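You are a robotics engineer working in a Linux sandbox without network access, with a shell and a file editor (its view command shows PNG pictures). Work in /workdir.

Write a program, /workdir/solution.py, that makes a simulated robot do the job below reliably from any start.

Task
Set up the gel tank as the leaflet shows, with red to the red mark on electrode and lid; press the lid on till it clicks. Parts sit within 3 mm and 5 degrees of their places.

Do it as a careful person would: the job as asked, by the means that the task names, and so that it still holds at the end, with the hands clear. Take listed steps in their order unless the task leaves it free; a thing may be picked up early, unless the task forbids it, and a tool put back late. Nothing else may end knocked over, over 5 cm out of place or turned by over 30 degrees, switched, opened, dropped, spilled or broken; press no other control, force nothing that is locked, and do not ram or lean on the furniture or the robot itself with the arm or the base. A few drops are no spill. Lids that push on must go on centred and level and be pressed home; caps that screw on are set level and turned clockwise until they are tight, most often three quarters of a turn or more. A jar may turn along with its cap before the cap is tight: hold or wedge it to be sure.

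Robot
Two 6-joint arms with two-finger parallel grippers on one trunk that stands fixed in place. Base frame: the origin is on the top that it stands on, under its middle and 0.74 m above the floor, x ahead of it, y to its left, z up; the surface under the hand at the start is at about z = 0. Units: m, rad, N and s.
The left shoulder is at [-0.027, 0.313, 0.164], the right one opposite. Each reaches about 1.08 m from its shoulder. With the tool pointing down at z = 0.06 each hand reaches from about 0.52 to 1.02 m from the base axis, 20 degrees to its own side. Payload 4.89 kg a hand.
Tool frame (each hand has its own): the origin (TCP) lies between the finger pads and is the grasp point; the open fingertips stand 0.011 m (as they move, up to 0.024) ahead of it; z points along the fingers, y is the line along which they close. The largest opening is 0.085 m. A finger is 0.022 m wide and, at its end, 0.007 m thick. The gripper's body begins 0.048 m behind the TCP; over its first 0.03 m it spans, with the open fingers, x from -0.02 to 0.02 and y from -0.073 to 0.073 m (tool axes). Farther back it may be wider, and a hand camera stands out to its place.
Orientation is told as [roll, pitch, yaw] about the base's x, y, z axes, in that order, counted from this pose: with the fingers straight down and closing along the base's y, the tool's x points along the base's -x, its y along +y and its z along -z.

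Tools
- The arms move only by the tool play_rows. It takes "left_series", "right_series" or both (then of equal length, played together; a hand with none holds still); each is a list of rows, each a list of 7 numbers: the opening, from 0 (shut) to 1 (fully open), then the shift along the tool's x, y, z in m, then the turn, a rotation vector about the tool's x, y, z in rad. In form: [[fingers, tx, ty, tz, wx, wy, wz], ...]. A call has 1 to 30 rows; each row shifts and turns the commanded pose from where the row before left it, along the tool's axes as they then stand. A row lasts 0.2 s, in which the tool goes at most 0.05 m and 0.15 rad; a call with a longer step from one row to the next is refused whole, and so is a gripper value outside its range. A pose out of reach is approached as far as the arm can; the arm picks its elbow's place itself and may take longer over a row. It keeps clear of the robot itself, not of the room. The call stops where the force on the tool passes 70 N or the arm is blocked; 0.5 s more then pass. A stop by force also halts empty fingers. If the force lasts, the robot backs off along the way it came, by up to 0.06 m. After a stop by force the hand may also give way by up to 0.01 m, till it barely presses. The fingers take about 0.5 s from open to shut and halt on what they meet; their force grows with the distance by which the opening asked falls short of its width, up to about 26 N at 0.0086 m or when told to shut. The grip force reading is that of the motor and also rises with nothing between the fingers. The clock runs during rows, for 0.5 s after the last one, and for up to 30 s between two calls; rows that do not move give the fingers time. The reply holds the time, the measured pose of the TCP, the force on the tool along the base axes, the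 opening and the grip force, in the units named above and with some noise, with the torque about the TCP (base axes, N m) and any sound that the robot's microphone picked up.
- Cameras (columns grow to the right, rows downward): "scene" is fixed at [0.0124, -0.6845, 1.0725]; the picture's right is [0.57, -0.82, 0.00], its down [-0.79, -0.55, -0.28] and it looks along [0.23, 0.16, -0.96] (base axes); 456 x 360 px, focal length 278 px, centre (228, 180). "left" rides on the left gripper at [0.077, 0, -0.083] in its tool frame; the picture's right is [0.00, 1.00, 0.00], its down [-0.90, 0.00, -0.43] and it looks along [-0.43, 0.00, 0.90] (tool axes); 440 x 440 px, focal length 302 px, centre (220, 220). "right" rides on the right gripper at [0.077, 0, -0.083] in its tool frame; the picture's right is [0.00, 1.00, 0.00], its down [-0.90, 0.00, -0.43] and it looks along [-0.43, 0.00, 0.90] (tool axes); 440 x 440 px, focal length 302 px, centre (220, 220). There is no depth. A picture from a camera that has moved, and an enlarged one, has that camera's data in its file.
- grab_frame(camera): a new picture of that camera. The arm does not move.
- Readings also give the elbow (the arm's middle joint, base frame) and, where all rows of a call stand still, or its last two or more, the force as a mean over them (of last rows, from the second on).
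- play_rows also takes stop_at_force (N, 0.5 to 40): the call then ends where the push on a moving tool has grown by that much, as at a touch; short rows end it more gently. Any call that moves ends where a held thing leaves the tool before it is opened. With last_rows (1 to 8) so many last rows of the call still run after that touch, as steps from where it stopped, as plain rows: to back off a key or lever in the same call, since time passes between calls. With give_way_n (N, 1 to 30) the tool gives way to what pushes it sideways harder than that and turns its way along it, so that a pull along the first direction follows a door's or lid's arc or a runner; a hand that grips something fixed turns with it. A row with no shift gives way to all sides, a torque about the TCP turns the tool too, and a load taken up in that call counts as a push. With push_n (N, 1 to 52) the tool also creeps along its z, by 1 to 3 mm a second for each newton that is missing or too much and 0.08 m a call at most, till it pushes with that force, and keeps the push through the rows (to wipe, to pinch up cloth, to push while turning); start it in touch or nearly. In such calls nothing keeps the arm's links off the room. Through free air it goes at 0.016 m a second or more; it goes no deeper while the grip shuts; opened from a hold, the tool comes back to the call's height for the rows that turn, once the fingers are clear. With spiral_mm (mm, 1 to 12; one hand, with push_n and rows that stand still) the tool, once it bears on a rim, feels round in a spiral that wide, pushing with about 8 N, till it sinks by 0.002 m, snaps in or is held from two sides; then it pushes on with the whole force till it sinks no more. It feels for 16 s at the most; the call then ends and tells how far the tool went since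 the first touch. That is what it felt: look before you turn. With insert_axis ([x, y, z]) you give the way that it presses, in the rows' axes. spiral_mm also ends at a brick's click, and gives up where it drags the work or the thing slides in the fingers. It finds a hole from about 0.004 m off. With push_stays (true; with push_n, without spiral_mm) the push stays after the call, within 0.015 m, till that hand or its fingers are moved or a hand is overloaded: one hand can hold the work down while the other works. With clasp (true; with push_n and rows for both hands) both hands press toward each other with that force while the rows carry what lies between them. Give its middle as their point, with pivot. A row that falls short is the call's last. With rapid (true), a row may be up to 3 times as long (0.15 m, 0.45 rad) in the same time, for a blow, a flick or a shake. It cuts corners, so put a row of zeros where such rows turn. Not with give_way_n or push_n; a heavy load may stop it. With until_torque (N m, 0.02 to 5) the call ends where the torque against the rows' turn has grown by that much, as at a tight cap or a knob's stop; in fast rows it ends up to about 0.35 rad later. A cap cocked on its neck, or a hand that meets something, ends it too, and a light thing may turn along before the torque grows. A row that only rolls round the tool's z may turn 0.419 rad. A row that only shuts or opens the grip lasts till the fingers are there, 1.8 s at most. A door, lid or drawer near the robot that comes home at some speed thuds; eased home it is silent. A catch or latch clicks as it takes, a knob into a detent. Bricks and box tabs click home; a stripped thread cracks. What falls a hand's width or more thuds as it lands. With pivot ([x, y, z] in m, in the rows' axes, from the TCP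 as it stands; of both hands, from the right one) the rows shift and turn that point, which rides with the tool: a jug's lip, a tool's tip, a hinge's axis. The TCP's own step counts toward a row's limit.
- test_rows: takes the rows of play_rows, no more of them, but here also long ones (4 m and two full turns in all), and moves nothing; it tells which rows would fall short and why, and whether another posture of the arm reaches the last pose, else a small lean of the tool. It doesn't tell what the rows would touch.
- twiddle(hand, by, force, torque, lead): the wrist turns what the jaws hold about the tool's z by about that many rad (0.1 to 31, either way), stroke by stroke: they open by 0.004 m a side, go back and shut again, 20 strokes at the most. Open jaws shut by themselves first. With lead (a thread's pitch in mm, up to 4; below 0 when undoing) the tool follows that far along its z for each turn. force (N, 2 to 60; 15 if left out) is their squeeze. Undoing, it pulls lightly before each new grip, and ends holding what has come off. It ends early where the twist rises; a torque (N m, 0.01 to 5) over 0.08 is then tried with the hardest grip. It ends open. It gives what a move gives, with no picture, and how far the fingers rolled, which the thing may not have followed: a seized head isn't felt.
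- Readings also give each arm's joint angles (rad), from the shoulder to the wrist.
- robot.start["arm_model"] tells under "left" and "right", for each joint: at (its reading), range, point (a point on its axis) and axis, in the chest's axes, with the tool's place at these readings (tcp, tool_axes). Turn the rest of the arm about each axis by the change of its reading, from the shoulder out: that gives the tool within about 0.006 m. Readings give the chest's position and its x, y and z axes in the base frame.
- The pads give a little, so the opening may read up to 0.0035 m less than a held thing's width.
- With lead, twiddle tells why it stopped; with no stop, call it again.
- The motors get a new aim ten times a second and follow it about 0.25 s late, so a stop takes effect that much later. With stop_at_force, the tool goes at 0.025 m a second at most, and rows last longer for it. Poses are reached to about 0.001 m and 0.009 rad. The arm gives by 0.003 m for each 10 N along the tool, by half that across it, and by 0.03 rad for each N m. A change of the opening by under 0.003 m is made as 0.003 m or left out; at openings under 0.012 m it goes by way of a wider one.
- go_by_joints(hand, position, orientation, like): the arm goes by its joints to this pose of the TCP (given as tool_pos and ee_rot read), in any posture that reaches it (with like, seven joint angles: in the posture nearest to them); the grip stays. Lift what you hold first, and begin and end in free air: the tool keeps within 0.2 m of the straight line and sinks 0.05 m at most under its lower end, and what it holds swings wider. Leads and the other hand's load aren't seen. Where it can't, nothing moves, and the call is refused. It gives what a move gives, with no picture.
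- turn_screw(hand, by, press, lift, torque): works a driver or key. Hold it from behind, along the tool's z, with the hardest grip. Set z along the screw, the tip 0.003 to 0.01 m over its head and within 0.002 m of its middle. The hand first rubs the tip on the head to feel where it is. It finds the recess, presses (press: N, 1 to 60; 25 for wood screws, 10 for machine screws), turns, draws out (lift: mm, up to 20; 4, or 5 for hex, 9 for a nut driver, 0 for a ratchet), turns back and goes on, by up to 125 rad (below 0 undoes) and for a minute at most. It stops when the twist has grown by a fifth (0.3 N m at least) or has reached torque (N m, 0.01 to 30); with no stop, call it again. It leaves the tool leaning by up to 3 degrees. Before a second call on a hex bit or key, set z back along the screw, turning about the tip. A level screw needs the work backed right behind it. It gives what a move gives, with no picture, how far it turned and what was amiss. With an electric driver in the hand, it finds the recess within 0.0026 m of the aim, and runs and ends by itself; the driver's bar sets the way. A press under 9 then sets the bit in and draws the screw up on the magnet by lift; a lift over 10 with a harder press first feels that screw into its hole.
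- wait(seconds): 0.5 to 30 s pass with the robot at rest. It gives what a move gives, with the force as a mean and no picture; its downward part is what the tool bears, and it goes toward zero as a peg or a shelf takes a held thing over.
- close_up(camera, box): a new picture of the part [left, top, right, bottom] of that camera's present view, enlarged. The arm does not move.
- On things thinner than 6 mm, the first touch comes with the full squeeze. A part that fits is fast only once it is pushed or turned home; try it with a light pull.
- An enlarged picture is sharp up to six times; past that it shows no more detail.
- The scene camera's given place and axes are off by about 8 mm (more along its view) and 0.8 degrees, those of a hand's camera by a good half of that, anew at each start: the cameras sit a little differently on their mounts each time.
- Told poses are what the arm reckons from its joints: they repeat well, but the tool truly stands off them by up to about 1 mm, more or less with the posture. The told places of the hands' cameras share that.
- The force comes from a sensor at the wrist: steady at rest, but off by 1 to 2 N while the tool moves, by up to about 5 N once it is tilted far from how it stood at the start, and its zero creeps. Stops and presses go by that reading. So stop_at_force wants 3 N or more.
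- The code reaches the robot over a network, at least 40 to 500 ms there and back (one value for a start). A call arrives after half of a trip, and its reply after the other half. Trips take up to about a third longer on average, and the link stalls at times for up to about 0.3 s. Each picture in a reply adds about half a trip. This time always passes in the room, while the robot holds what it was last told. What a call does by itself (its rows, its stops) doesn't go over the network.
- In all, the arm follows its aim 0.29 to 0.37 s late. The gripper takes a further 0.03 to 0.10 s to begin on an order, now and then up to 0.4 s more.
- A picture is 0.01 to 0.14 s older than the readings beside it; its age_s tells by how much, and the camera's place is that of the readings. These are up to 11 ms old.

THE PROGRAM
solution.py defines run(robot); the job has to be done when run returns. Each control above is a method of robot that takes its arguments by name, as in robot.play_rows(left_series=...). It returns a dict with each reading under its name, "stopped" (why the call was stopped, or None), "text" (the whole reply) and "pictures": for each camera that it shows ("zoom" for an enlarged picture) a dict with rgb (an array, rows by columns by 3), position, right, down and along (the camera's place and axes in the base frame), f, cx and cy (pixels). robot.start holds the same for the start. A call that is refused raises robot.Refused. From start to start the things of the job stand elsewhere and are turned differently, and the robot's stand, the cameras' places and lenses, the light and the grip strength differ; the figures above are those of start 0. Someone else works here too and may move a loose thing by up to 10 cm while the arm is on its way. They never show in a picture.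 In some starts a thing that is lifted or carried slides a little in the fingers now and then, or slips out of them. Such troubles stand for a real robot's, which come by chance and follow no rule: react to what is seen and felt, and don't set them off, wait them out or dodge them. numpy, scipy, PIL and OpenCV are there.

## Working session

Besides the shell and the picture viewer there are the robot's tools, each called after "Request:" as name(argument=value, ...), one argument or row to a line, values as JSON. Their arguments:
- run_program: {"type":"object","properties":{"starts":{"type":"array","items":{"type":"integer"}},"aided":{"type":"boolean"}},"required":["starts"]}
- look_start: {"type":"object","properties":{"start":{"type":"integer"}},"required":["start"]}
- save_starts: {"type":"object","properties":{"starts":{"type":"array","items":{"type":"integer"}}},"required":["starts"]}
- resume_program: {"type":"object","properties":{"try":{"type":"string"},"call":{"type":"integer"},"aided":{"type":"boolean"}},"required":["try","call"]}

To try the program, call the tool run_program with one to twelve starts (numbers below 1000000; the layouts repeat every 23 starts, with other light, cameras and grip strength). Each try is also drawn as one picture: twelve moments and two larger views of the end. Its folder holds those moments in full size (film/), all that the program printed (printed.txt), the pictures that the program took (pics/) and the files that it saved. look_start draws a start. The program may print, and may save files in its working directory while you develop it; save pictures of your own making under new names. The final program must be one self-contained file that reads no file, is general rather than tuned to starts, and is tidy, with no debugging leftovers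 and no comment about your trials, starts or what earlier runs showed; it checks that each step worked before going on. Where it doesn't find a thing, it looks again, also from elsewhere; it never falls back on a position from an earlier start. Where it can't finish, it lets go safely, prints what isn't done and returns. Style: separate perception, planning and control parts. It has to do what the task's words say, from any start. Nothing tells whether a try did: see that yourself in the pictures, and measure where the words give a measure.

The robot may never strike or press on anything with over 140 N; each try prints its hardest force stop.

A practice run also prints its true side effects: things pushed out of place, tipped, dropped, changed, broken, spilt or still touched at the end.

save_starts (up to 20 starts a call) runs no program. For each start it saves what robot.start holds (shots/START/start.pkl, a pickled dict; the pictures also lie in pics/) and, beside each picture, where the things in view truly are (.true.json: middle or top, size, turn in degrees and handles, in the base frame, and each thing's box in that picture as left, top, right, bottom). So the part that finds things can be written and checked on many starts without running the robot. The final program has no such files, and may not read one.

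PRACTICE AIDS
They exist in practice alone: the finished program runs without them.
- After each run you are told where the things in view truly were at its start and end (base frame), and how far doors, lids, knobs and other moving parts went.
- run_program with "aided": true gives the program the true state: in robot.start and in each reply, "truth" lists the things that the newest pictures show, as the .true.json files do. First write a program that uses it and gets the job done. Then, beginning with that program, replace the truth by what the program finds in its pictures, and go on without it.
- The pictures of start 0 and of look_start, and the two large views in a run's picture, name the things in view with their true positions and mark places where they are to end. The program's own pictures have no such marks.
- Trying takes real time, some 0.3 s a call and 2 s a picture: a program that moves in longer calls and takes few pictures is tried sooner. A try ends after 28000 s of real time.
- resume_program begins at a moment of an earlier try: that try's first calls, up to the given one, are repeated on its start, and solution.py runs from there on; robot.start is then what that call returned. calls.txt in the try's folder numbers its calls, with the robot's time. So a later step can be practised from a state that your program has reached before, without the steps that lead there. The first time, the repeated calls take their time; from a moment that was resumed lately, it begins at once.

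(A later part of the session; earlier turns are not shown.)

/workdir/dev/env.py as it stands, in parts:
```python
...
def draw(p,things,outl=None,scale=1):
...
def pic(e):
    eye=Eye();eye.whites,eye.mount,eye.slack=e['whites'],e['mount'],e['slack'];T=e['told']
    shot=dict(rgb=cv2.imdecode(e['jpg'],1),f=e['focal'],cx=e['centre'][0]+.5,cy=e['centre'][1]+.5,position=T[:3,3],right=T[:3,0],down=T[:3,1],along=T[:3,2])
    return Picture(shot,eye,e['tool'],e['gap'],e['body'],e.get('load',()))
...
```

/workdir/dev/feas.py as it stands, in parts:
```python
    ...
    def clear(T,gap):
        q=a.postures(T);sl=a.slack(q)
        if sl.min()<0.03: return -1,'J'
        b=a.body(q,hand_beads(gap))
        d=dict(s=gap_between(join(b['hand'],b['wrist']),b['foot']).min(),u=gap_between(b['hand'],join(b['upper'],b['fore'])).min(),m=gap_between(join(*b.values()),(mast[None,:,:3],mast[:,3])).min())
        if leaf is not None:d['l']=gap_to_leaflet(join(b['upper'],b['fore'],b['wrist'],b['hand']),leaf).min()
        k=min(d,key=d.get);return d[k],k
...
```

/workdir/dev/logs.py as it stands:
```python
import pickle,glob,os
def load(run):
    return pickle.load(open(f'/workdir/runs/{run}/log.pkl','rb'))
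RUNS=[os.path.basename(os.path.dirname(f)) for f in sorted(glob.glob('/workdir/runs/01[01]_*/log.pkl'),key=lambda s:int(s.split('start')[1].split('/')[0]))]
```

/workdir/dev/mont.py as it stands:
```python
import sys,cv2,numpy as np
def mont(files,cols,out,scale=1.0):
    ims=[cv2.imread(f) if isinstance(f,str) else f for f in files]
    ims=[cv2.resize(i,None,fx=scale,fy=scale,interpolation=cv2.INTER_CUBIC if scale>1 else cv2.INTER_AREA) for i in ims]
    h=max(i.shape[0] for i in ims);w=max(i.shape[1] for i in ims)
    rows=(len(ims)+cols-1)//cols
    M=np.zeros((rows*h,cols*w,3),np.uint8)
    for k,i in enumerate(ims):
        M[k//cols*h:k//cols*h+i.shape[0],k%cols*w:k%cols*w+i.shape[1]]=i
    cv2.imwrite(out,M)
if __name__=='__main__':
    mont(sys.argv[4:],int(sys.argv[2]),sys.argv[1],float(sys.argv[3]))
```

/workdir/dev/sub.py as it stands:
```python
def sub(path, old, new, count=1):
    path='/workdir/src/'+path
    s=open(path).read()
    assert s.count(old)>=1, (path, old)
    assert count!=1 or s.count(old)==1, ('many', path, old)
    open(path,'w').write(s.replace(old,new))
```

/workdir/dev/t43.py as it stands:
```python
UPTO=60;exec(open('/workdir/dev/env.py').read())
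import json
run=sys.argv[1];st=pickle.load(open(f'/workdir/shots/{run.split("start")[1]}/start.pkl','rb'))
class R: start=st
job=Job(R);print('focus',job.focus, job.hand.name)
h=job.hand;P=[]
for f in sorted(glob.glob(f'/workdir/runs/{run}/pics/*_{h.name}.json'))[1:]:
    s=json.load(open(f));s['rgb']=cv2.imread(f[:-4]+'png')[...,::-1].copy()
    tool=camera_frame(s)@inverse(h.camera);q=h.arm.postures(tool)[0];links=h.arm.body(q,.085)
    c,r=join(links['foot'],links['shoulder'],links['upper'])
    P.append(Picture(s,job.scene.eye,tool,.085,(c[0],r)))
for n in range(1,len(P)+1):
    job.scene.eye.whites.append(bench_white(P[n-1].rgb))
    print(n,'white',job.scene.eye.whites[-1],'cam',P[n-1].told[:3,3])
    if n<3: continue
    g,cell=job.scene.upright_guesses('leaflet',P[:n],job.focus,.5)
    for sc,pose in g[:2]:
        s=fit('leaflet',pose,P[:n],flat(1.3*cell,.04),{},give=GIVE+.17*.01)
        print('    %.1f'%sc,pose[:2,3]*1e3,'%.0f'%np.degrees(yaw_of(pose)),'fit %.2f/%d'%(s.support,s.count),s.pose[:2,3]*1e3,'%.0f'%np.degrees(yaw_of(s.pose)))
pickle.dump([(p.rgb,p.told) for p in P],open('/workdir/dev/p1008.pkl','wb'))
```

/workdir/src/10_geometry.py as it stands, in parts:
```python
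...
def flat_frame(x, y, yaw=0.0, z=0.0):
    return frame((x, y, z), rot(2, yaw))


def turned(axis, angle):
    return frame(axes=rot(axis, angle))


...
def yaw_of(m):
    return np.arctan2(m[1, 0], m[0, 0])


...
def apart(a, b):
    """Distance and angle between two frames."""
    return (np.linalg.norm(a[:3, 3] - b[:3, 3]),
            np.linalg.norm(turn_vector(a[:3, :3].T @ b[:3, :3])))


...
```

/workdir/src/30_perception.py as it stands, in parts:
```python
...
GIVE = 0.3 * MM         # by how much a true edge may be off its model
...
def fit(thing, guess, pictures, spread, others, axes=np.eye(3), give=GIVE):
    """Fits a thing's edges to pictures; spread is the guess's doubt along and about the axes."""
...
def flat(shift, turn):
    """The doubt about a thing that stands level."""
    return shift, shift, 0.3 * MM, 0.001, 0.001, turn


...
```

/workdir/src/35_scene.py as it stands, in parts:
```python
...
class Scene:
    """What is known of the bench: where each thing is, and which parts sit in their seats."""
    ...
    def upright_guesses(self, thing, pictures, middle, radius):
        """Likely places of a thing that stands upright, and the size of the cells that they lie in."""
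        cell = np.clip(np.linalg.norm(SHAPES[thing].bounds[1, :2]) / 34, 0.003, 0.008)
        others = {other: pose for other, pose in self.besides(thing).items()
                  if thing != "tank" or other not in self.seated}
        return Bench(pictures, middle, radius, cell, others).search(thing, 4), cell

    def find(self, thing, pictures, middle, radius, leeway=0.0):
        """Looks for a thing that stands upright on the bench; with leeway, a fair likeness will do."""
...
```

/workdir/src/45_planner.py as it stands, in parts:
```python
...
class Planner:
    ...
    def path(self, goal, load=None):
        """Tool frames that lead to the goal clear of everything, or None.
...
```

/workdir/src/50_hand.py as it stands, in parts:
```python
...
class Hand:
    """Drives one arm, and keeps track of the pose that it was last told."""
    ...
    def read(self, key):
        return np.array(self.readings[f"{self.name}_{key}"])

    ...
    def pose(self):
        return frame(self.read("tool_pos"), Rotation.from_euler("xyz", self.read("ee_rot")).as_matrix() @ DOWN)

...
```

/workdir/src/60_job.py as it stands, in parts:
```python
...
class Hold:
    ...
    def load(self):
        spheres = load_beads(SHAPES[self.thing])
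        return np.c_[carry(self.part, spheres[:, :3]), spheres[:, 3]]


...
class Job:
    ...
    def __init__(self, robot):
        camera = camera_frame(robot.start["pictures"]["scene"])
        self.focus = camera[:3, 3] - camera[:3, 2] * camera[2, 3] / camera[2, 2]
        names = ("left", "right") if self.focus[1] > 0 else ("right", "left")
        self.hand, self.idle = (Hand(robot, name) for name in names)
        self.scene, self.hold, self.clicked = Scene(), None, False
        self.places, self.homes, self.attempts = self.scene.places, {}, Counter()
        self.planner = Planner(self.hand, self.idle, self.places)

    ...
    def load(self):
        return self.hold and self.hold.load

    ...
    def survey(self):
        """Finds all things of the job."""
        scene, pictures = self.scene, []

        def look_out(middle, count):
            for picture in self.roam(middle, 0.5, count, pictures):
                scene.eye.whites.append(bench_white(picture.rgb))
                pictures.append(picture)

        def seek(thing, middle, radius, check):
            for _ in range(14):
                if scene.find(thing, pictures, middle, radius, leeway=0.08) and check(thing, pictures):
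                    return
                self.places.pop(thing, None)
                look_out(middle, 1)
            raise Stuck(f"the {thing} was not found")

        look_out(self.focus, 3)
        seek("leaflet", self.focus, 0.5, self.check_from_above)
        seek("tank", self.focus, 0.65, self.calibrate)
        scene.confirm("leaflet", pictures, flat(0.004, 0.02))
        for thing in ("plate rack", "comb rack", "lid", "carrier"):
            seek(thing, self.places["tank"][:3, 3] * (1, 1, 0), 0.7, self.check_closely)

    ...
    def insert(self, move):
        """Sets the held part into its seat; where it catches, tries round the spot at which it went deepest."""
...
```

```bash
cd /workdir && cat src/00_head.py src/40_arm.py; cat dev/sub.py; cat dev/brief.sh
```

```text
"""Sets up a gel tank: electrodes, carrier, casting gates, combs and lid."""

import itertools
from collections import Counter
from dataclasses import dataclass
from functools import cache, cached_property

import cv2
import numpy as np
from scipy.optimize import least_squares, linear_sum_assignment
from scipy.spatial.transform import Rotation

MM = 1e-3


# ---------------------------------------------------------------------------
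# Planning: the arms and what they must keep clear of
# ---------------------------------------------------------------------------

DOWN = np.diag([-1.0, 1.0, -1.0])       # tool axes with the fingers straight down
UPPER_ARM, FOREARM, WRIST, OFFSET, TOOL = 0.425, 0.392, 0.100, 0.134, 0.242


def beads(start, end, radius, count):
    """A capsule as a row of spheres (x, y, z, radius)."""
    return np.c_[np.linspace(start, end, count), np.full(count, radius)]


PALM = np.vstack([beads((0, 0, -0.26), (0, 0, -0.085), 0.041, 7),
                  beads((0.045, 0, -0.110), (0.080, 0, -0.100), 0.028, 2)])


def hand_beads(gap):
    """Spheres round the gripper and its camera, in the tool's frame."""
    links = [beads((0, s * (gap / 2 + 0.012), -0.025), (0, s * (gap / 4 + 0.031), -0.075), 0.020, 3)
             for s in SIDES]
    tips = [beads((x, s * (gap / 2 + 0.005), -0.005), (x, s * (gap / 2 + 0.004), finger_reach(gap) - 0.005),
                  0.005, 2) for s in SIDES for x in (-0.006, 0.006)]
    return np.vstack([PALM] + links + tips)


def finger_beads(gap, inset=0.0):
    """A finer model of the fingers for tight places; inset takes a layer off their pads."""
    half, tip = gap / 2 / MM, finger_reach(gap) / MM
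    pad = itertools.product(np.linspace(-11, 11, 5), (half + inset / MM, half + 7), (tip, tip - 9, tip - 18))
    outline = [(half + 14, tip - 16), (half + 21, tip - 38),
               *np.linspace((half + 27, tip - 50), (half / 4 + 60, -68), 4)]
    link = [(x, y, z) for x in np.linspace(-13, 13, 5) for y, z in outline]
    points = np.array([*pad, *link]) * MM
    return np.vstack([np.c_[points * (1, s, 1), np.zeros(len(points))] for s in SIDES])


def placed(spheres, frames):
    """Spheres that ride with each of the frames, as (centres, radii)."""
    frames = np.reshape(frames, (-1, 4, 4))
    return frames[:, None, :3, 3] + spheres[:, :3] @ frames[:, :3, :3].transpose(0, 2, 1), spheres[:, 3]


class Arm:
    """Kinematics of one arm; a posture is its six joint angles."""

    def __init__(self, hand, start):
        model = start["arm_model"][hand]
        self.hand = hand
        self.side = 1.0 if hand == "right" else -1.0
        self.shoulder = np.array(start["chest position"]) + model["point"][0]
        self.low, self.high = np.delete(np.array(model["range"]), 2, axis=0).T

    def _links(self, q):
        """Heading of the arm's plane; elbow, wrist and tool in that plane's axes."""
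        heading = rot(2, self.side * q[:, 0])
        pitch = rot(1, q[:, 1] + q[:, 2] - q[:, 3])
        elbow = UPPER_ARM * rot(1, q[:, 1])[:, :, 2]
        wrist = elbow + FOREARM * rot(1, q[:, 1] + q[:, 2])[:, :, 2]
        axes = (pitch @ rot(0, -self.side * (q[:, 4] - np.pi / 2))
                @ rot(2, -self.side * q[:, 5]) @ DOWN)
        tcp = wrist + (0, self.side * OFFSET, 0) + WRIST * pitch[:, :, 0] + TOOL * axes[:, :, 2]
        return heading, elbow, wrist, pitch[:, :, 0], tcp, axes

    def tools(self, q):
        """Tool frames of a list of postures."""
        heading, _, _, _, tcp, axes = self._links(np.atleast_2d(q))
        m = np.tile(np.eye(4), (len(tcp), 1, 1))
        m[:, :3, :3] = heading @ axes
        m[:, :3, 3] = self.shoulder + np.einsum("nij,nj->ni", heading, tcp)
        return m

    def postures(self, tools):
        """Postures for a list of tool frames; NaN where out of reach."""
        tools = np.array(tools).reshape(-1, 4, 4)
        w = tools[:, :3, 3] - TOOL * tools[:, :3, 2] - self.shoulder
        radius = np.hypot(w[:, 0], w[:, 1])
        with np.errstate(invalid="ignore", divide="ignore"):
            heading = wrap(np.arctan2(w[:, 1], w[:, 0]) - np.arcsin(self.side * OFFSET / radius))
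            m = rot(2, -heading) @ tools[:, :3, :3] @ DOWN
            pitch = np.arctan2(m[:, 0, 2], m[:, 2, 2])
            roll = -np.arcsin(np.clip(m[:, 1, 2], -1, 1))
            spin = np.arctan2(m[:, 1, 0], m[:, 1, 1])
            r = np.sqrt(radius ** 2 - OFFSET ** 2) - WRIST * np.cos(pitch)
            z = w[:, 2] + WRIST * np.sin(pitch)
            elbow = np.arccos((r * r + z * z - UPPER_ARM ** 2 - FOREARM ** 2)
                              / (2 * UPPER_ARM * FOREARM))
            lift = np.arctan2(r, z) - np.arctan2(FOREARM * np.sin(elbow),
                                                 UPPER_ARM + FOREARM * np.cos(elbow))
        return np.c_[self.side * heading, lift, elbow, lift + elbow - pitch,
                     np.pi / 2 - self.side * roll, -self.side * spin]

    @staticmethod
    def drawn_up(q):
        """The posture with the arm drawn up over its shoulder, without swinging it round."""
        lift, elbow = (-0.45, 1.6) if q[1] + q[2] > 0 else (-0.7, 0.35)
        return np.r_[q[0], lift, elbow, q[3] + lift + elbow - q[1] - q[2], q[4:]]

    def slack(self, q):
        """Angle left to the nearest joint limit or straight wrist; -1 out of reach."""
        room = np.minimum(q - self.low, self.high - q).min(axis=1)
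        room = np.minimum(room, np.pi / 2 - 0.3 - np.abs(q[:, 4] - np.pi / 2))
        return np.nan_to_num(room, nan=-1.0)

    def body(self, q, gap):
        """Spheres round the arm in each posture, by link."""
        hand = hand_beads(gap)
        heading, elbow, wrist, out, tcp, axes = self._links(np.atleast_2d(q))
        zero, side = np.zeros_like(elbow), np.array([0.0, self.side, 0.0])

        def capsule(start, end, radius, count):
            t = np.linspace(0, 1, count)[:, None]
            return start[:, None] * (1 - t) + end[:, None] * t, np.full(count, radius)

        links = {
            "foot": [capsule(zero - (0, 0, 0.11), zero + (0, 0, 0.025), 0.064, 5),
                     capsule(zero - (0, 0, 0.16), zero - (0, 0, 0.14), 0.078, 2)],
            "shoulder": [capsule(zero + 0.05 * side, zero + 0.165 * side, 0.064, 4),
                         capsule(zero + 0.13 * side, zero + 0.14 * side, 0.083, 2)],
            "upper": [capsule(0.1 * elbow + 0.138 * side, 0.92 * elbow + 0.138 * side, 0.059, 11),
                      capsule(elbow + 0.02 * side, elbow + 0.147 * side, 0.059, 4)],
            "fore": [capsule(0.9 * elbow + 0.1 * wrist + 0.007 * side,
                             0.07 * elbow + 0.93 * wrist + 0.007 * side, 0.042, 11)],
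            "wrist": [capsule(wrist - 0.013 * side, wrist + 0.127 * side, 0.042, 5),
                      capsule(wrist + OFFSET * side - 0.02 * out,
                              wrist + OFFSET * side + 0.07 * out, 0.042, 3)],
            "hand": [(tcp[:, None] + hand[:, :3] @ axes.transpose(0, 2, 1), hand[:, 3])],
        }
        return {name: (self.shoulder + np.concatenate([c for c, _ in rows], axis=1)
                       @ heading.transpose(0, 2, 1), np.concatenate([r for _, r in rows]))
                for name, rows in links.items()}


def join(*groups):
    return np.concatenate([c for c, _ in groups], axis=1), np.concatenate([r for _, r in groups])


def gap_between(a, b):
    """Least distance between two groups of spheres, for each posture."""
    square = ((a[0] ** 2).sum(-1)[:, :, None] + (b[0] ** 2).sum(-1)[:, None, :]
              - 2 * a[0] @ b[0].transpose(0, 2, 1))
    return (np.sqrt(np.maximum(square, 0)) - a[1][:, None] - b[1]).min(axis=(1, 2))


def gap_to_bench(group):
    return (group[0][..., 2] - group[1]).min(axis=1)


def gap_to_boxes(group, pose, boxes):
    """Least distance to boxes given in a frame, for each posture."""
    centres, least = carry(inverse(pose), group[0]).astype(np.float32), np.inf
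    for middle, half in np.float32(boxes):
        outside = np.maximum(np.abs(centres - middle) - half, 0)
        least = np.minimum(least, np.einsum("nmi,nmi->nm", outside, outside))
    return (np.sqrt(least) - group[1]).min(axis=1)


def gap_to_leaflet(group, pose):
    """Distance to the leaflet's stand, a prism with a sloping front."""
    p = carry(inverse(pose), group[0])
    front, back, top = np.array(LEAFLET_SIDE) * MM
    nearest, inside = np.inf, True
    for a, b in ((front, top), (top, back)):
        d, along = p[..., 1:] - a, b - a
        t = np.clip(d @ along / (along @ along), 0, 1)
        nearest = np.minimum(nearest, np.linalg.norm(d - t[..., None] * along, axis=-1))
        inside = inside & (d @ (-along[1], along[0]) < 0)
    across = np.abs(p[..., 0]) - LEAFLET_WIDTH * MM / 2
    section = np.where(inside, -nearest, nearest)
    distance = (np.hypot(np.maximum(section, 0), np.maximum(across, 0))
                + np.minimum(np.maximum(section, across), 0))
    return (distance - group[1]).min(axis=1)
def sub(path, old, new, count=1):
    path='/workdir/src/'+path
    s=open(path).read()
    assert s.count(old)>=1, (path, old)
    assert count!=1 or s.count(old)==1, ('many', path, old)
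    open(path,'w').write(s.replace(old,new))
#!/bin/bash
# usage: brief.sh RUNPREFIX   short view of the traces
for d in /workdir/runs/$1_start*; do echo "=== $(basename $d)"; grep -E "!!|FORCED|BLOCKER|direct False|pinch [1-9]|drop 0.0[0-9]|thud|END|cpu|REJECT|NO TRAVEL|Traceback|Error|NOT SEATED|force on the tool passed|blocked|out of reach|= False" $d/trace.txt | cut -c1-${2:-150} | sed 's/ play_rows STOP stopped//'; done
```

```bash
cd /workdir && export OMP_NUM_THREADS=1 OPENBLAS_NUM_THREADS=1 && sed -i 's/job.focus,.5)/job.focus,.85)/' dev/t43.py && time python3 dev/t43.py 023_start1008; cat dev/t37.py; ls runs | grep -c .; ls runs/*/log.pkl | wc -l; ls -d runs/02* | tr '\n' ' '
```

```text
focus [0.56 0.01 0.  ] left
1 white [163.96 166.89 160.35] cam [0.53 0.02 0.54]
2 white [174.04 177.07 170.15] cam [0.65 0.25 0.54]
3 white [145.3  148.45 142.99] cam [ 0.42 -0.23  0.54]
    9.0 [570.3  575.84] 158 fit 0.37/16 [570.08 572.79] 158
    9.0 [332.39 351.53] -116 fit 0.17/19 [334.64 352.1 ] -117
4 white [167.34 170.5  164.2 ] cam [0.32 0.13 0.53]
    9.0 [570.3  575.84] 158 fit 0.37/16 [570.08 572.79] 158
    9.0 [182.85 100.03] -129 fit 0.15/83 [170.7  103.32] -127
5 white [176.16 179.42 172.37] cam [0.79 0.27 0.54]
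    9.0 [570.3  575.84] 158 fit 0.16/38 [570.08 572.79] 158
    9.0 [182.85 100.03] -129 fit 0.15/83 [170.7  103.32] -127
6 white [146.35 149.3  144.  ] cam [ 0.66 -0.02  0.54]
    9.0 [570.3  575.84] 158 fit 0.16/38 [570.08 572.79] 158
    9.0 [182.85 100.03] -129 fit 0.15/83 [170.7  103.32] -127
7 white [182.13 185.22 177.19] cam [0.51 0.32 0.54]
    13.0 [434.35 528.26] 46 fit 0.91/84 [423.89 525.02] 45
    10.7 [318.8  351.53] -107 fit 0.15/98 [320.98 361.39] -109
8 white [170.56 174.11 167.79] cam [ 0.22 -0.03  0.54]
    13.0 [434.35 528.26] 46 fit 0.91/84 [423.89 525.02] 45
    11.7 [162.46 120.42] -134 fit 0.16/125 [158.58 134.43] -137
9 white [164.16 167.55 161.68] cam [ 0.32 -0.14  0.54]
    13.0 [434.35 528.26] 46 fit 0.91/84 [423.89 525.02] 45
    12.2 [162.46 120.42] -134 fit 0.13/148 [155.37 118.52] -133
10 white [179.14 181.87 171.49] cam [0.36 0.47 0.53]
    14.4 [427.56 528.26] 46 fit 0.91/84 [423.72 524.9 ] 45
    12.3 [162.46 120.42] -134 fit 0.16/200 [167.45 122.55] -135
11 white [188.98 192.46 184.96] cam [0.72 0.64 0.53]
    15.5 [427.56 528.26] 46 fit 0.82/132 [424.24 524.41] 45
    12.3 [162.46 120.42] -134 fit 0.16/200 [167.45 122.55] -135
12 white [171.5  175.29 168.94] cam [-0.19  0.24  0.54]
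    15.5 [427.56 528.26] 46 fit 0.79/138 [431.45 531.43] 45
    12.3 [162.46 120.42] -134 fit 0.13/239 [167.57 122.65] -135
13 white [158.17 161.23 155.14] cam [ 0.67 -0.    0.54]
    15.5 [427.56 528.26] 46 fit 0.79/138 [431.45 531.43] 45
    12.3 [162.46 120.42] -134 fit 0.13/239 [167.57 122.65] -135
14 white [151.08 154.2  148.35] cam [0.12 0.09 0.54]
    15.5 [427.56 528.26] 46 fit 0.76/150 [424.57 524.42] 45
    11.7 [182.85 100.03] -129 fit 0.12/315 [182.6  110.98] -130
15 white [169.47 173.05 166.8 ] cam [ 0.45 -0.16  0.53]
    15.5 [427.56 528.26] 46 fit 0.76/150 [424.57 524.42] 45
    11.7 [182.85 100.03] -129 fit 0.12/315 [182.6  110.98] -130
16 white [167.84 170.79 163.82] cam [0.75 0.34 0.52]
    15.5 [427.56 528.26] 46 fit 0.76/150 [424.57 524.42] 45
    11.7 [182.85 100.03] -129 fit 0.12/315 [182.6  110.98] -130
17 white [170.42 172.96 166.06] cam [0.33 0.29 0.54]
    17.9 [420.76 528.26] 44 fit 0.70/205 [424.49 525.06] 45
    12.2 [182.85 100.03] -129 fit 0.14/390 [174.73 103.86] -130
# survey lookouts per layout: after how many each thing has been shown from above
exec(open('/workdir/dev/t8.py').read().split("if __name__")[0])
runs={}
for d in sorted(glob.glob('/workdir/runs/01[3-8]_start*/log.pkl')):
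    n=d.split('/')[-2];runs[int(n.split('start')[1])%23]=n
rs=np.random.default_rng(1)
class Pic: pass
for k in sorted(runs)[int(sys.argv[1])::2]:
  job=world(runs[k],'red electrode');pl=job.planner;P=dict(job.places);arm=pl.arm
  type(job.hand).pose=property(lambda h:h.aim if hasattr(h,'aim') else toolof(h.readings,h.name))
  def travel(goal): put(job.hand,arm.postures(goal)[0]);return True
  def picture():
      p=Pic();p.tool=job.hand.aim;return p
  job.travel=travel;job.picture=picture
  things=('tank','plate rack','comb rack','lid','carrier');pts={t:job.outline(t) for t in things};res={t:[] for t in things}
  for rep in range(3):
    middle=job.focus+np.r_[rs.normal(0,.04,2),0];pics=[]
    cov={t:np.zeros(8) for t in pts};first={t:99 for t in pts}
    for n in range(20):
        job.places.clear()
        if n>=5: job.places['leaflet']=P['leaflet']
        if n in (3,4): pics+=job.roam(P['leaflet'][:3,3],.22,1,pics[3:])
        else: pics+=job.roam(middle if n<3 or first['tank']==99 else P['tank'][:3,3],.5,1,pics)
        job.places['leaflet']=P['leaflet']
        for t in pts:
            cov[t]=np.maximum(cov[t],pl.overview(pics[-1].tool,pts[t])[0])
            if (cov[t]>.3).sum()>=7: first[t]=min(first[t],n)
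        if max(first.values())<99: break
    for t in pts: res[t].append(first[t])
  print(k,' | '.join('%s %s'%(t[:5],res[t]) for t in pts),flush=True)
127
112
runs/020_start135 runs/020_start137 runs/020_start139 runs/020_start140 runs/020_start143 runs/020_start147 runs/020_start149 runs/020_start151 runs/021_start108 runs/021_start114 runs/021_start116 runs/021_start137 runs/021_start138 runs/021_start139 runs/021_start144 runs/021_start151 runs/021_start153 runs/021_start162 runs/022_start121 runs/022_start122 runs/022_start123 runs/022_start130 runs/022_start131 runs/022_start141 runs/022_start142 runs/022_start160 runs/022_start162 runs/022_start163 runs/022_start166 runs/022_start172 runs/023_start1000 runs/023_start1001 runs/023_start1002 runs/023_start1003 runs/023_start1004 runs/023_start1005 runs/023_start1006 runs/023_start1007 runs/023_start1008 runs/023_start1009 runs/023_start1010 runs/023_start1011 
real	0m10.339s
user	0m9.986s
sys	0m0.163s
```

```bash
cd /workdir && cat > dev/t45.py <<'E'
import pickle,glob,numpy as np
np.set_printoptions(precision=2,suppress=True,linewidth=200)
rows=[]
for d in glob.glob('/workdir/shots/*'):
    n=int(d.split('/')[-1]);s=pickle.load(open(d+'/start.pkl','rb'))
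    rows.append((n%23,n,s))
last=None
for k,n,s in sorted(rows,key=lambda r:r[:2]):
    if n>2022 or 22<n<1000: continue
    print(k,n,'R' if k in(0,2,6,7,10,11,13,15) else 'L',*[x for h in('left','right') for x in (np.array(s[h+'_tool_pos']),np.delete(s[h+'_joint angles'],2)[:4])])
E
python3 dev/t45.py
```

```text
0 0 R [ 0.47 -0.08  0.33] [0.68 0.34 1.22 1.56] [ 0.65 -0.28  0.27] [0.01 0.26 1.47 1.73]
0 2001 R [ 0.47 -0.03  0.25] [0.61 0.27 1.51 1.78] [ 0.65 -0.28  0.27] [0.01 0.26 1.47 1.73]
1 1 L [0.28 0.38 0.33] [-0.49 -0.79  2.09  1.3 ] [ 0.65 -0.28  0.27] [0.01 0.26 1.47 1.73]
1 2002 L [0.54 0.56 0.3 ] [-0.56 -0.02  1.7   1.68] [0.39 0.   0.36] [-1.98 -1.33  0.77 -0.56]
2 2 R [ 0.61 -0.04  0.26] [0.51 0.52 1.13 1.65] [ 0.35 -0.89  0.26] [-1.26  0.13  1.66  1.79]
2 2003 R [ 0.39 -0.04  0.35] [0.71 0.13 1.44 1.56] [ 0.35 -0.51  0.31] [-0.76 -0.55  2.06  1.52]
3 3 L [0.4  0.5  0.29] [-0.62 -0.41  2.03  1.62] [0.39 0.01 0.36] [-1.97 -1.32  0.76 -0.57]
3 2004 L [0.33 0.5  0.27] [-0.78 -0.61  2.18  1.58] [ 0.65 -0.28  0.27] [0.01 0.26 1.47 1.73]
4 4 L [0.47 0.59 0.27] [-0.71 -0.15  1.9   1.75] [ 0.65 -0.28  0.27] [0.01 0.26 1.47 1.73]
4 2005 L [0.41 0.46 0.36] [-0.52 -0.4   1.86  1.46] [ 0.65 -0.28  0.27] [0.01 0.26 1.47 1.73]
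5 5 L [0.36 0.55 0.34] [-0.83 -0.46  1.93  1.48] [ 0.51 -0.28  0.27] [ 0.01 -0.07  1.83  1.76]
5 2006 L [0.39 0.51 0.28] [-0.67 -0.43  2.07  1.64] [ 0.51 -0.28  0.27] [ 0.01 -0.07  1.83  1.76]
6 6 R [ 0.38 -0.06  0.29] [0.75 0.18 1.51 1.7 ] [ 0.35 -0.89  0.35] [-1.26  0.1   1.46  1.57]
6 2007 R [ 0.47 -0.04  0.29] [0.62 0.27 1.41 1.68] [ 0.35 -0.89  0.29] [-1.26  0.12  1.59  1.72]
7 7 R [ 0.39 -0.04  0.35] [0.72 0.14 1.41 1.55] [ 0.35 -0.89  0.35] [-1.26  0.1   1.47  1.57]
7 2008 R [ 0.47 -0.05  0.25] [0.63 0.3  1.47 1.77] [ 0.35 -0.89  0.32] [-1.26  0.1   1.52  1.63]
8 8 L [0.4  0.52 0.28] [-0.68 -0.4   2.06  1.66] [ 0.65 -0.28  0.27] [0.01 0.26 1.47 1.73]
8 2009 L [0.53 0.58 0.3 ] [-0.6  -0.04  1.72  1.69] [ 0.65 -0.28  0.27] [0.01 0.25 1.47 1.73]
9 9 L [0.45 0.64 0.25] [-0.82 -0.13  1.94  1.81] [0.39 0.02 0.36] [-1.97 -1.31  0.71 -0.59]
9 2010 L [0.41 0.54 0.31] [-0.69 -0.36  1.97  1.61] [ 0.65 -0.28  0.27] [0.01 0.26 1.47 1.73]
10 10 R [ 0.39 -0.05  0.35] [0.73 0.15 1.41 1.56] [ 0.4  -0.47  0.31] [-0.55 -0.44  2.01  1.57]
10 2011 R [ 0.47 -0.01  0.29] [0.58 0.23 1.45 1.68] [ 0.35 -0.89  0.28] [-1.26  0.12  1.61  1.74]
11 11 R [ 0.47 -0.09  0.25] [0.7  0.37 1.37 1.74] [ 0.65 -0.28  0.27] [0.01 0.25 1.47 1.73]
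11 2012 R [ 0.47 -0.    0.29] [0.56 0.21 1.5  1.71] [ 0.65 -0.28  0.27] [0.01 0.26 1.47 1.73]
12 12 L [0.52 0.61 0.27] [-0.66 -0.02  1.79  1.77] [ 0.65 -0.28  0.27] [0.01 0.26 1.47 1.73]
12 2013 L [0.43 0.61 0.28] [-0.81 -0.22  1.94  1.72] [ 0.65 -0.28  0.27] [0.01 0.26 1.47 1.73]
13 13 R [ 0.56 -0.04  0.32] [0.54 0.42 1.12 1.54] [ 0.36 -0.53  0.34] [-0.77 -0.48  1.94  1.46]
13 2014 R [ 0.39 -0.05  0.3 ] [0.73 0.15 1.52 1.67] [ 0.41 -0.45  0.34] [-0.46 -0.39  1.89  1.5 ]
14 14 L [0.43 0.55 0.35] [-0.69 -0.3   1.82  1.53] [ 0.53 -0.56  0.36] [-0.55 -0.04  1.58  1.54]
14 2015 L [0.53 0.56 0.3 ] [-0.57 -0.03  1.72  1.7 ] [0.64 0.06 0.23] [0.52 0.65 1.01 1.66]
15 15 R [ 0.56 -0.    0.33] [0.49 0.36 1.19 1.55] [ 0.35 -0.9   0.34] [-1.27  0.13  1.45  1.58]
15 2016 R [ 0.47 -0.06  0.29] [0.65 0.3  1.36 1.67] [ 0.35 -0.9   0.31] [-1.27  0.13  1.53  1.66]
16 16 L [0.38 0.48 0.29] [-0.6  -0.47  2.08  1.6 ] [ 0.65 -0.28  0.27] [0.01 0.26 1.47 1.73]
16 2017 L [0.42 0.5  0.28] [-0.58 -0.35  2.01  1.67] [ 0.65 -0.28  0.27] [0.01 0.26 1.47 1.73]
17 17 L [0.43 0.53 0.26] [-0.64 -0.3   2.04  1.74] [ 0.65 -0.28  0.27] [0.01 0.26 1.47 1.73]
17 2018 L [0.47 0.53 0.31] [-0.59 -0.2   1.84  1.64] [ 0.65 -0.28  0.27] [0.01 0.26 1.47 1.73]
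18 18 L [0.46 0.55 0.27] [-0.65 -0.21  1.96  1.75] [0.39 0.01 0.36] [-1.98 -1.32  0.76 -0.56]
18 2019 L [0.36 0.52 0.27] [-0.78 -0.51  2.15  1.64] [0.39 0.01 0.36] [-1.97 -1.32  0.76 -0.57]
19 19 L [0.43 0.53 0.26] [-0.63 -0.29  2.03  1.74] [0.39 0.01 0.36] [-1.97 -1.32  0.75 -0.57]
19 1008 L [0.37 0.56 0.32] [-0.84 -0.44  1.97  1.53] [ 0.53 -0.56  0.36] [-0.55 -0.04  1.58  1.54]
19 2020 L [0.48 0.63 0.32] [-0.76 -0.1   1.73  1.63] [ 0.65 -0.28  0.27] [0.01 0.26 1.47 1.73]
20 20 L [0.41 0.45 0.33] [-0.49 -0.42  1.94  1.52] [ 0.51 -0.28  0.27] [ 0.01 -0.07  1.83  1.76]
20 2021 L [0.44 0.66 0.35] [-0.86 -0.15  1.7   1.55] [0.39 0.01 0.36] [-1.97 -1.31  0.73 -0.59]
21 21 L [0.37 0.57 0.33] [-0.85 -0.43  1.95  1.52] [ 0.65 -0.28  0.27] [0.01 0.26 1.47 1.73]
21 2022 L [0.47 0.58 0.32] [-0.68 -0.17  1.79  1.62] [ 0.65 -0.28  0.27] [0.01 0.25 1.48 1.73]
22 22 L [0.43 0.5  0.3 ] [-0.57 -0.31  1.96  1.64] [ 0.65 -0.28  0.27] [0.01 0.26 1.47 1.73]
22 2000 L [0.43 0.52 0.26] [-0.62 -0.31  2.04  1.73] [0.39 0.01 0.36] [-1.97 -1.32  0.74 -0.58]
```

```bash
cd /workdir && export OMP_NUM_THREADS=1 OPENBLAS_NUM_THREADS=1 && cp -r src old/src_ctx10 && cat > dev/e.py <<'E'
import sys;sys.path.insert(0,'/workdir/dev')
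from sub import sub
sub('60_job.py','''        names = ("left", "right") if self.focus[1] > 0 else ("right", "left")
        self.hand, self.idle = (Hand(robot, name) for name in names)
''','''        left, right = Hand(robot, "left"), Hand(robot, "right")
        # The work lies on the side toward which the scene camera and the hands are turned.
        leftward = self.focus[1] + (left.pose[1, 3] + right.pose[1, 3]) / 2 > 0
        self.hand, self.idle = (left, right) if leftward else (right, left)
''')
sub('60_job.py','''        def seek(thing, middle, radius, check):
            for _ in range(14):
                if scene.find(thing, pictures, middle, radius, leeway=0.08) and check(thing, pictures):''','''        def seek(thing, middle, check):
            for _ in range(14):
                if scene.find(thing, pictures, middle, 0.8, leeway=0.08) and check(thing, pictures):''')
sub('60_job.py','seek("leaflet", self.focus, 0.5, self.check_from_above)','seek("leaflet", self.focus, self.check_from_above)')
sub('60_job.py','seek("tank", self.focus, 0.65, self.calibrate)','seek("tank", self.focus, self.calibrate)')
sub('60_job.py','(1, 1, 0), 0.7, self.check_closely)','(1, 1, 0), self.check_closely)')
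E
python3 dev/e.py && cat > dev/t46.py <<'E'
# wide window on logged lookouts: are leaflet and tank found as with the narrow one, and never falsely?
UPTO=60;exec(open('/workdir/dev/env.py').read())
runs=sorted(f.split('/')[-2] for f in glob.glob('/workdir/runs/02[0-2]_start*/log.pkl')+glob.glob('/workdir/runs/01[89]_start*/log.pkl'))
for run in runs[int(sys.argv[1])::2]:
    L=load(run);last=L[-1]['places']
    if 'leaflet' not in last or 'tank' not in last: continue
    E=[e for e in L if e['tag'].startswith('roam') and e['slack']>.002]
    if len(E)<3: continue
    P=[pic(e) for e in E];s=Scene();s.eye=P[-1].eye
    for p in P: p.eye=s.eye
    rs=np.random.default_rng(0);out=[]
    mid=(last['tank'][:3,3]+last['leaflet'][:3,3])/2*(1,1,0)+np.r_[rs.normal(0,.15,2),0]
    t=time.time()
    for n in sorted({1,2,3,len(P)}):
        s.places.clear()
        ok=s.find('leaflet',P[:n],mid,.8,leeway=.08)
        out.append('-' if not ok else 'ok' if apart(s.places['leaflet'],last['leaflet'])[0]<.03 else 'FALSE(%.2f)'%apart(s.places['leaflet'],last['leaflet'])[0])
    s.places.clear();s.places['leaflet']=last['leaflet']
    ok=s.find('tank',P,mid,.8,leeway=.08)
    out.append('tank '+('-' if not ok else 'ok' if apart(s.places['tank'],last['tank'])[0]<.03 else 'FALSE'))
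    print(run,len(P),*out,'%.0fs'%(time.time()-t),flush=True)
E
(python3 dev/t46.py 0 > dev/o0.txt 2>&1 &) ; python3 dev/t46.py 1 > dev/o1.txt 2>&1; sleep 15; cat dev/o0.txt dev/o1.txt
```

```text
018_start112 5 - - ok ok tank FALSE 3s
018_start114 5 ok ok ok ok tank ok 3s
018_start116 5 ok ok ok ok tank ok 3s
018_start118 5 ok ok ok ok tank ok 3s
018_start120 5 ok ok ok ok tank ok 3s
018_start128 5 - - ok ok tank ok 3s
020_start135 5 - - ok ok tank ok 2s
020_start139 5 ok ok ok ok tank FALSE 3s
020_start143 5 ok ok ok ok tank ok 3s
020_start149 5 ok ok ok ok tank ok 3s
021_start108 5 ok ok ok ok tank ok 3s
021_start116 5 ok ok ok ok tank ok 3s
021_start138 5 ok ok ok ok tank ok 3s
021_start144 5 ok ok ok ok tank ok 3s
021_start153 5 ok ok FALSE(0.46) ok tank ok 3s
022_start121 5 ok ok ok ok tank ok 3s
022_start123 5 - ok ok ok tank ok 3s
022_start131 5 - - ok ok tank ok 3s
022_start142 5 - ok ok ok tank ok 3s
022_start162 5 - FALSE(0.07) FALSE(0.07) ok tank ok 3s
022_start166 5 - ok ok ok tank ok 3s
018_start113 5 ok - ok ok tank ok 3s
018_start115 5 ok ok ok ok tank ok 3s
018_start117 5 ok ok ok ok tank ok 3s
018_start119 5 - ok ok ok tank ok 3s
018_start126 5 ok ok ok ok tank ok 3s
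018_start134 5 ok ok ok ok tank ok 3s
020_start137 5 ok ok ok ok tank ok 3s
020_start140 5 ok ok ok ok tank ok 3s
020_start147 5 ok ok ok ok tank ok 3s
020_start151 5 - ok ok ok tank ok 3s
021_start114 5 ok ok ok ok tank ok 3s
021_start137 5 ok ok ok ok tank ok 3s
021_start139 5 ok ok ok ok tank ok 3s
021_start151 5 - ok ok ok tank ok 3s
021_start162 5 - ok ok ok tank ok 3s
022_start122 5 ok ok ok ok tank ok 3s
022_start130 5 ok ok ok ok tank ok 3s
022_start141 5 ok ok ok ok tank ok 3s
022_start160 6 - FALSE(0.08) FALSE(0.08) ok tank ok 3s
022_start163 5 ok ok ok ok tank ok 3s
022_start172 5 ok ok ok ok tank ok 3s
```

```bash
cd /workdir && export OMP_NUM_THREADS=1 OPENBLAS_NUM_THREADS=1 && for r in 018_start112 020_start139 021_start153; do echo == $r; grep -E "accept (tank|leaflet)|REJECT (tank|leaflet)|FORCED" runs/$r/trace.txt | awk '{print}' | cut -c1-140 | sed -n '1,5p'; grep -E "accept tank" runs/$r/trace.txt | tail -1 | cut -c1-140; grep -E "accept tank.*moved [0-9]{2,}" runs/$r/trace.txt | cut -c1-140; done
cat > dev/t47.py <<'E'
UPTO=60;exec(open('/workdir/dev/env.py').read())
for run in ('018_start112','020_start139','021_start153'):
    L=load(run);last=L[-1]['places']
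    E=[e for e in L if e['tag'].startswith('roam') and e['slack']>.002]
    P=[pic(e) for e in E];s=Scene();s.eye=P[-1].eye
    for p in P: p.eye=s.eye
    rs=np.random.default_rng(0)
    mid=(last['tank'][:3,3]+last['leaflet'][:3,3])/2*(1,1,0)+np.r_[rs.normal(0,.15,2),0]
    print(run,last['tank'][:2,3]*1e3,last['leaflet'][:2,3]*1e3)
    for thing,pics,others in (('leaflet',P[:3],{}),('tank',P,{'leaflet':last['leaflet']})):
      for rad in (.5,.8):
        s.places.clear();s.places.update(others)
        g,cell=s.upright_guesses(thing,pics,mid,rad)
        for sc,pose in g:
            f=fit(thing,pose,pics,flat(1.3*cell,.04),others,give=GIVE+.17*.01)
            if sc>10: print('  ',thing,rad,'%.1f'%sc,pose[:2,3]*1e3,'%.0f'%np.degrees(yaw_of(pose)),'fit %.2f/%d'%(f.support,f.count),f.pose[:2,3]*1e3)
E
python3 dev/t47.py
```

```text
== 018_start112
  19.0  accept leaflet 0.63/125 at [613.8 664.8   0. ] err [-5.  -3.  -0.5] yaw 62.7/63.0 tilt 0.0/0
  25.8   accept leaflet 0.60/265 at [616.4 669.1   0. ] err [-2.6  0.9 -0.5] yaw 63.0/63.0 tilt 0.0/0
  25.8  accept tank 0.93/548 at [701.7 263.5   0.1] err [0.7 3.5 0.1] yaw 40.1/40.0 tilt 0.0/0
  46.7  accept leaflet 0.58/265 moved 1.5mm 0.3deg 
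  96.1   accept tank 0.90/114 moved 0.2mm 0.0deg err [ 0.8  0.3 -0.5] yaw 40.4/40.0 tilt 0.0/0
 471.0   accept tank 0.85/254 moved 0.3mm 0.0deg err [ 1.  -0.  -0.4] yaw 40.3/40.0 tilt 0.0/0
== 020_start139
  17.4  accept leaflet 0.73/148 at [427.3 440.9  -0. ] err [ 6.   4.5 -0.5] yaw 40.2/41.0 tilt 0.0/0
  22.9   accept leaflet 0.76/260 at [428.3 439.   -0.2] err [ 7.   2.6 -0.6] yaw 40.3/41.0 tilt 0.0/0
  22.9  accept tank 0.89/627 at [635.4 283.5   0. ] err [5.4 0.5 0. ] yaw 132.1/133.0 tilt 0.0/0
  42.1  accept leaflet 0.68/295 moved 4.8mm 0.3deg err [ 1.9  2.2 -0.5] yaw 40.6/41.0 tilt 0.1/0
  91.9   accept tank 0.91/113 moved 0.2mm 0.1deg err [1.9 0.5 1. ] yaw 132.5/133.0 tilt 0.0/0
 159.5   accept tank 0.87/56 moved 0.7mm 0.0deg err [2.3 0.5 1.1] yaw 132.5/133.0 tilt 0.0/0
== 021_start153
  18.3  accept leaflet 0.56/114 at [ 436.3 -509.1    0.1] err [-6.4  3.4 -0.4] yaw -86.2/-86.0 tilt 0.0/0
  23.8   accept leaflet 0.61/252 at [ 436.5 -509.5   -0. ] err [-6.2  3.1 -0.5] yaw -86.1/-86.0 tilt 0.0/0
  23.8  accept tank 0.81/698 at [ 293.  -538.8    0. ] err [-6.   0.2  0. ] yaw -124.8/-125.0 tilt 0.0/0
  45.7  accept leaflet 0.49/388 moved 7.9mm 0.6deg err [ 0.6  0.4 -0.4] yaw -85.5/-86.0 tilt 0.0/0
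  94.1   accept tank 0.93/85 moved 1.1mm 0.0deg err [-2.1 -0.5 -0. ] yaw -124.3/-125.0 tilt 0.0/0
 356.4   accept tank 0.66/171 moved 0.6mm 0.0deg err [-1.7 -1.3 -0. ] yaw -124.6/-125.0 tilt 0.0/0
018_start112 [624.73 280.81] [616.68 667.68]
   leaflet 0.5 17.5 [622.18 668.15] 64 fit 0.62/125 [613.79 664.82]
   leaflet 0.5 10.8 [411.46 525.41] -96 fit 0.25/89 [409.07 528.52]
   leaflet 0.5 10.0 [527.02 477.83] 62 fit 0.38/166 [526.1  486.31]
   leaflet 0.8 17.7 [621.27 667.24] 64 fit 0.62/126 [613.8  664.73]
   leaflet 0.8 10.7 [410.55 531.29] -99 fit 0.24/89 [408.84 528.6 ]
   leaflet 0.8 10.5 [526.1  476.91] 62 fit 0.37/166 [525.66 486.7 ]
   tank 0.5 21.8 [701.84 267.24] 38 fit 0.93/548 [701.63 263.54]
   tank 0.5 12.1 [832.51 397.91] -127 fit 0.14/729 [830.28 396.16]
   tank 0.5 10.7 [678.09 243.49] 41 fit 0.52/533 [678.2  243.58]
   tank 0.5 10.6 [484.06 279.12] 127 fit 0.17/498 [480.33 269.64]
   tank 0.8 21.8 [702.78 268.18] 38 fit 0.93/548 [701.63 263.57]
   tank 0.8 12.0 [833.45 398.85] -127 fit 0.14/746 [830.73 396.31]
   tank 0.8 10.9 [485.   280.06] 127 fit 0.17/522 [493.54 280.07]
   tank 0.8 10.9 [679.02 240.46] 43 fit 0.52/533 [676.57 241.86]
020_start139 [552.3  283.41] [423.49 439.01]
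   leaflet 0.5 17.5 [414.6  439.56] 37 fit 0.81/147 [427.24 441.37]
   leaflet 0.5 10.9 [489.37 745.45] 121 fit 0.24/82 [480.94 745.55]
   leaflet 0.5 10.9 [591.33 636.69] 136 fit 0.19/56 [588.59 632.56]
   leaflet 0.5 10.8 [319.44 643.49] -164 fit 0.21/32 [322.11 641.28]
   leaflet 0.8 17.3 [434.08 445.45] 42 fit 0.81/147 [428.06 441.57]
   leaflet 0.8 11.1 [318.52 642.57] -164 fit 0.23/33 [321.67 641.11]
   leaflet 0.8 10.9 [488.46 744.53] 119 fit 0.25/84 [479.97 746.95]
   leaflet 0.8 10.8 [311.72 561.  ] -140 fit 0.32/61 [312.19 565.63]
   tank 0.5 23.5 [640.31 284.88] 134 fit 0.89/628 [635.48 283.6 ]
   tank 0.5 12.0 [612.59 304.68] 129 fit 0.54/666 [610.5  311.51]
   tank 0.5 10.8 [644.26 403.67] 38 fit 0.15/757 [644.97 395.37]
   tank 0.5 10.4 [743.26 629.37] 99 fit 0.15/432 [736.7  626.29]
   tank 0.8 23.4 [637.28 289.77] 134 fit 0.89/628 [635.45 283.71]
   tank 0.8 11.0 [609.56 309.57] 129 fit 0.54/677 [607.21 315.23]
   tank 0.8 10.6 [645.2  400.65] 41 fit 0.17/770 [646.32 393.62]
   tank 0.8 10.6 [276.95  95.75] 81 fit 0.13/425 [280.01  95.25]
021_start153 [ 296.26 -539.31] [ 443.53 -513.21]
   leaflet 0.5 17.0 [ 446.14 -509.08] -88 fit 0.54/114 [ 439.48 -509.52]
   leaflet 0.5 15.5 [ 629.67 -488.69] 94 fit 0.48/131 [ 627.88 -490.78]
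   leaflet 0.5 14.0 [ 819.99 -787.77] -90 fit 0.71/118 [ 822.45 -781.93]
   leaflet 0.5 12.1 [ 452.93 -590.65] -83 fit 0.39/127 [ 444.46 -590.19]
   leaflet 0.8 17.2 [ 445.22 -510.  ] -88 fit 0.54/114 [ 439.47 -509.54]
   leaflet 0.8 15.6 [ 628.75 -489.61] 94 fit 0.48/131 [ 627.89 -490.85]
   leaflet 0.8 14.8 [ 825.87 -775.1 ] -92 fit 0.72/118 [ 822.49 -781.62]
   leaflet 0.8 12.2 [ 452.02 -591.57] -83 fit 0.39/127 [ 444.43 -590.14]
   tank 0.5 21.6 [ 296.6  -535.28] -124 fit 0.81/698 [ 293.04 -538.81]
   tank 0.5 13.1 [ 225.32 -721.38] 81 fit 0.17/359 [ 223.72 -720.99]
   tank 0.5 13.1 [ 249.08 -262.06] 5 fit 0.23/443 [ 241.76 -262.66]
   tank 0.5 11.0 [ 316.4  -365.01] 91 fit 0.13/733 [ 317.97 -361.28]
   tank 0.8 21.6 [ 293.57 -534.34] -124 fit 0.81/698 [ 293.03 -538.78]
   tank 0.8 12.9 [ 246.06 -261.12] 5 fit 0.23/442 [ 241.71 -262.4 ]
   tank 0.8 12.8 [ 238.14 -708.57] -99 fit 0.20/416 [ 246.06 -711.65]
   tank 0.8 10.9 [ 250.02 -296.76] 23 fit 0.15/563 [ 250.22 -296.37]
```

```bash
cd /workdir && export OMP_NUM_THREADS=1 OPENBLAS_NUM_THREADS=1 && cat > dev/t48.py <<'E'
UPTO=60;exec(open('/workdir/dev/env.py').read())
L=load('021_start153');last=L[-1]['places']
E=[e for e in L if e['tag'].startswith('roam') and e['slack']>.002]
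P=[pic(e) for e in E]
bad=flat_frame(.8225,-.7816,np.radians(-92));bad=fit('leaflet',bad,P[:3],flat(.01,.04),{},give=GIVE+.0017).pose
ims=[draw(p,{'leaflet':bad}) for p in P]+[cv2.resize(cv2.imread('/workdir/shots/2016/pics/000_scene.png'),(440,440))]+[draw(p,{'leaflet':last['leaflet']}) for p in P]+[cv2.resize(cv2.imread('/workdir/shots/38/pics/000_scene.png'),(440,440))]
mont(ims[:3]+ims[5:6]+ims[6:9]+ims[11:],4,'/workdir/dev/m.png')
E
python3 dev/t48.py
```

```text
numpy/_core/fromnumeric.py:3860: RuntimeWarning: Mean of empty slice.
  return _methods._mean(a, axis=axis, dtype=dtype,
numpy/_core/_methods.py:144: RuntimeWarning: invalid value encountered in scalar divide
  ret = ret.dtype.type(ret / rcount)
```

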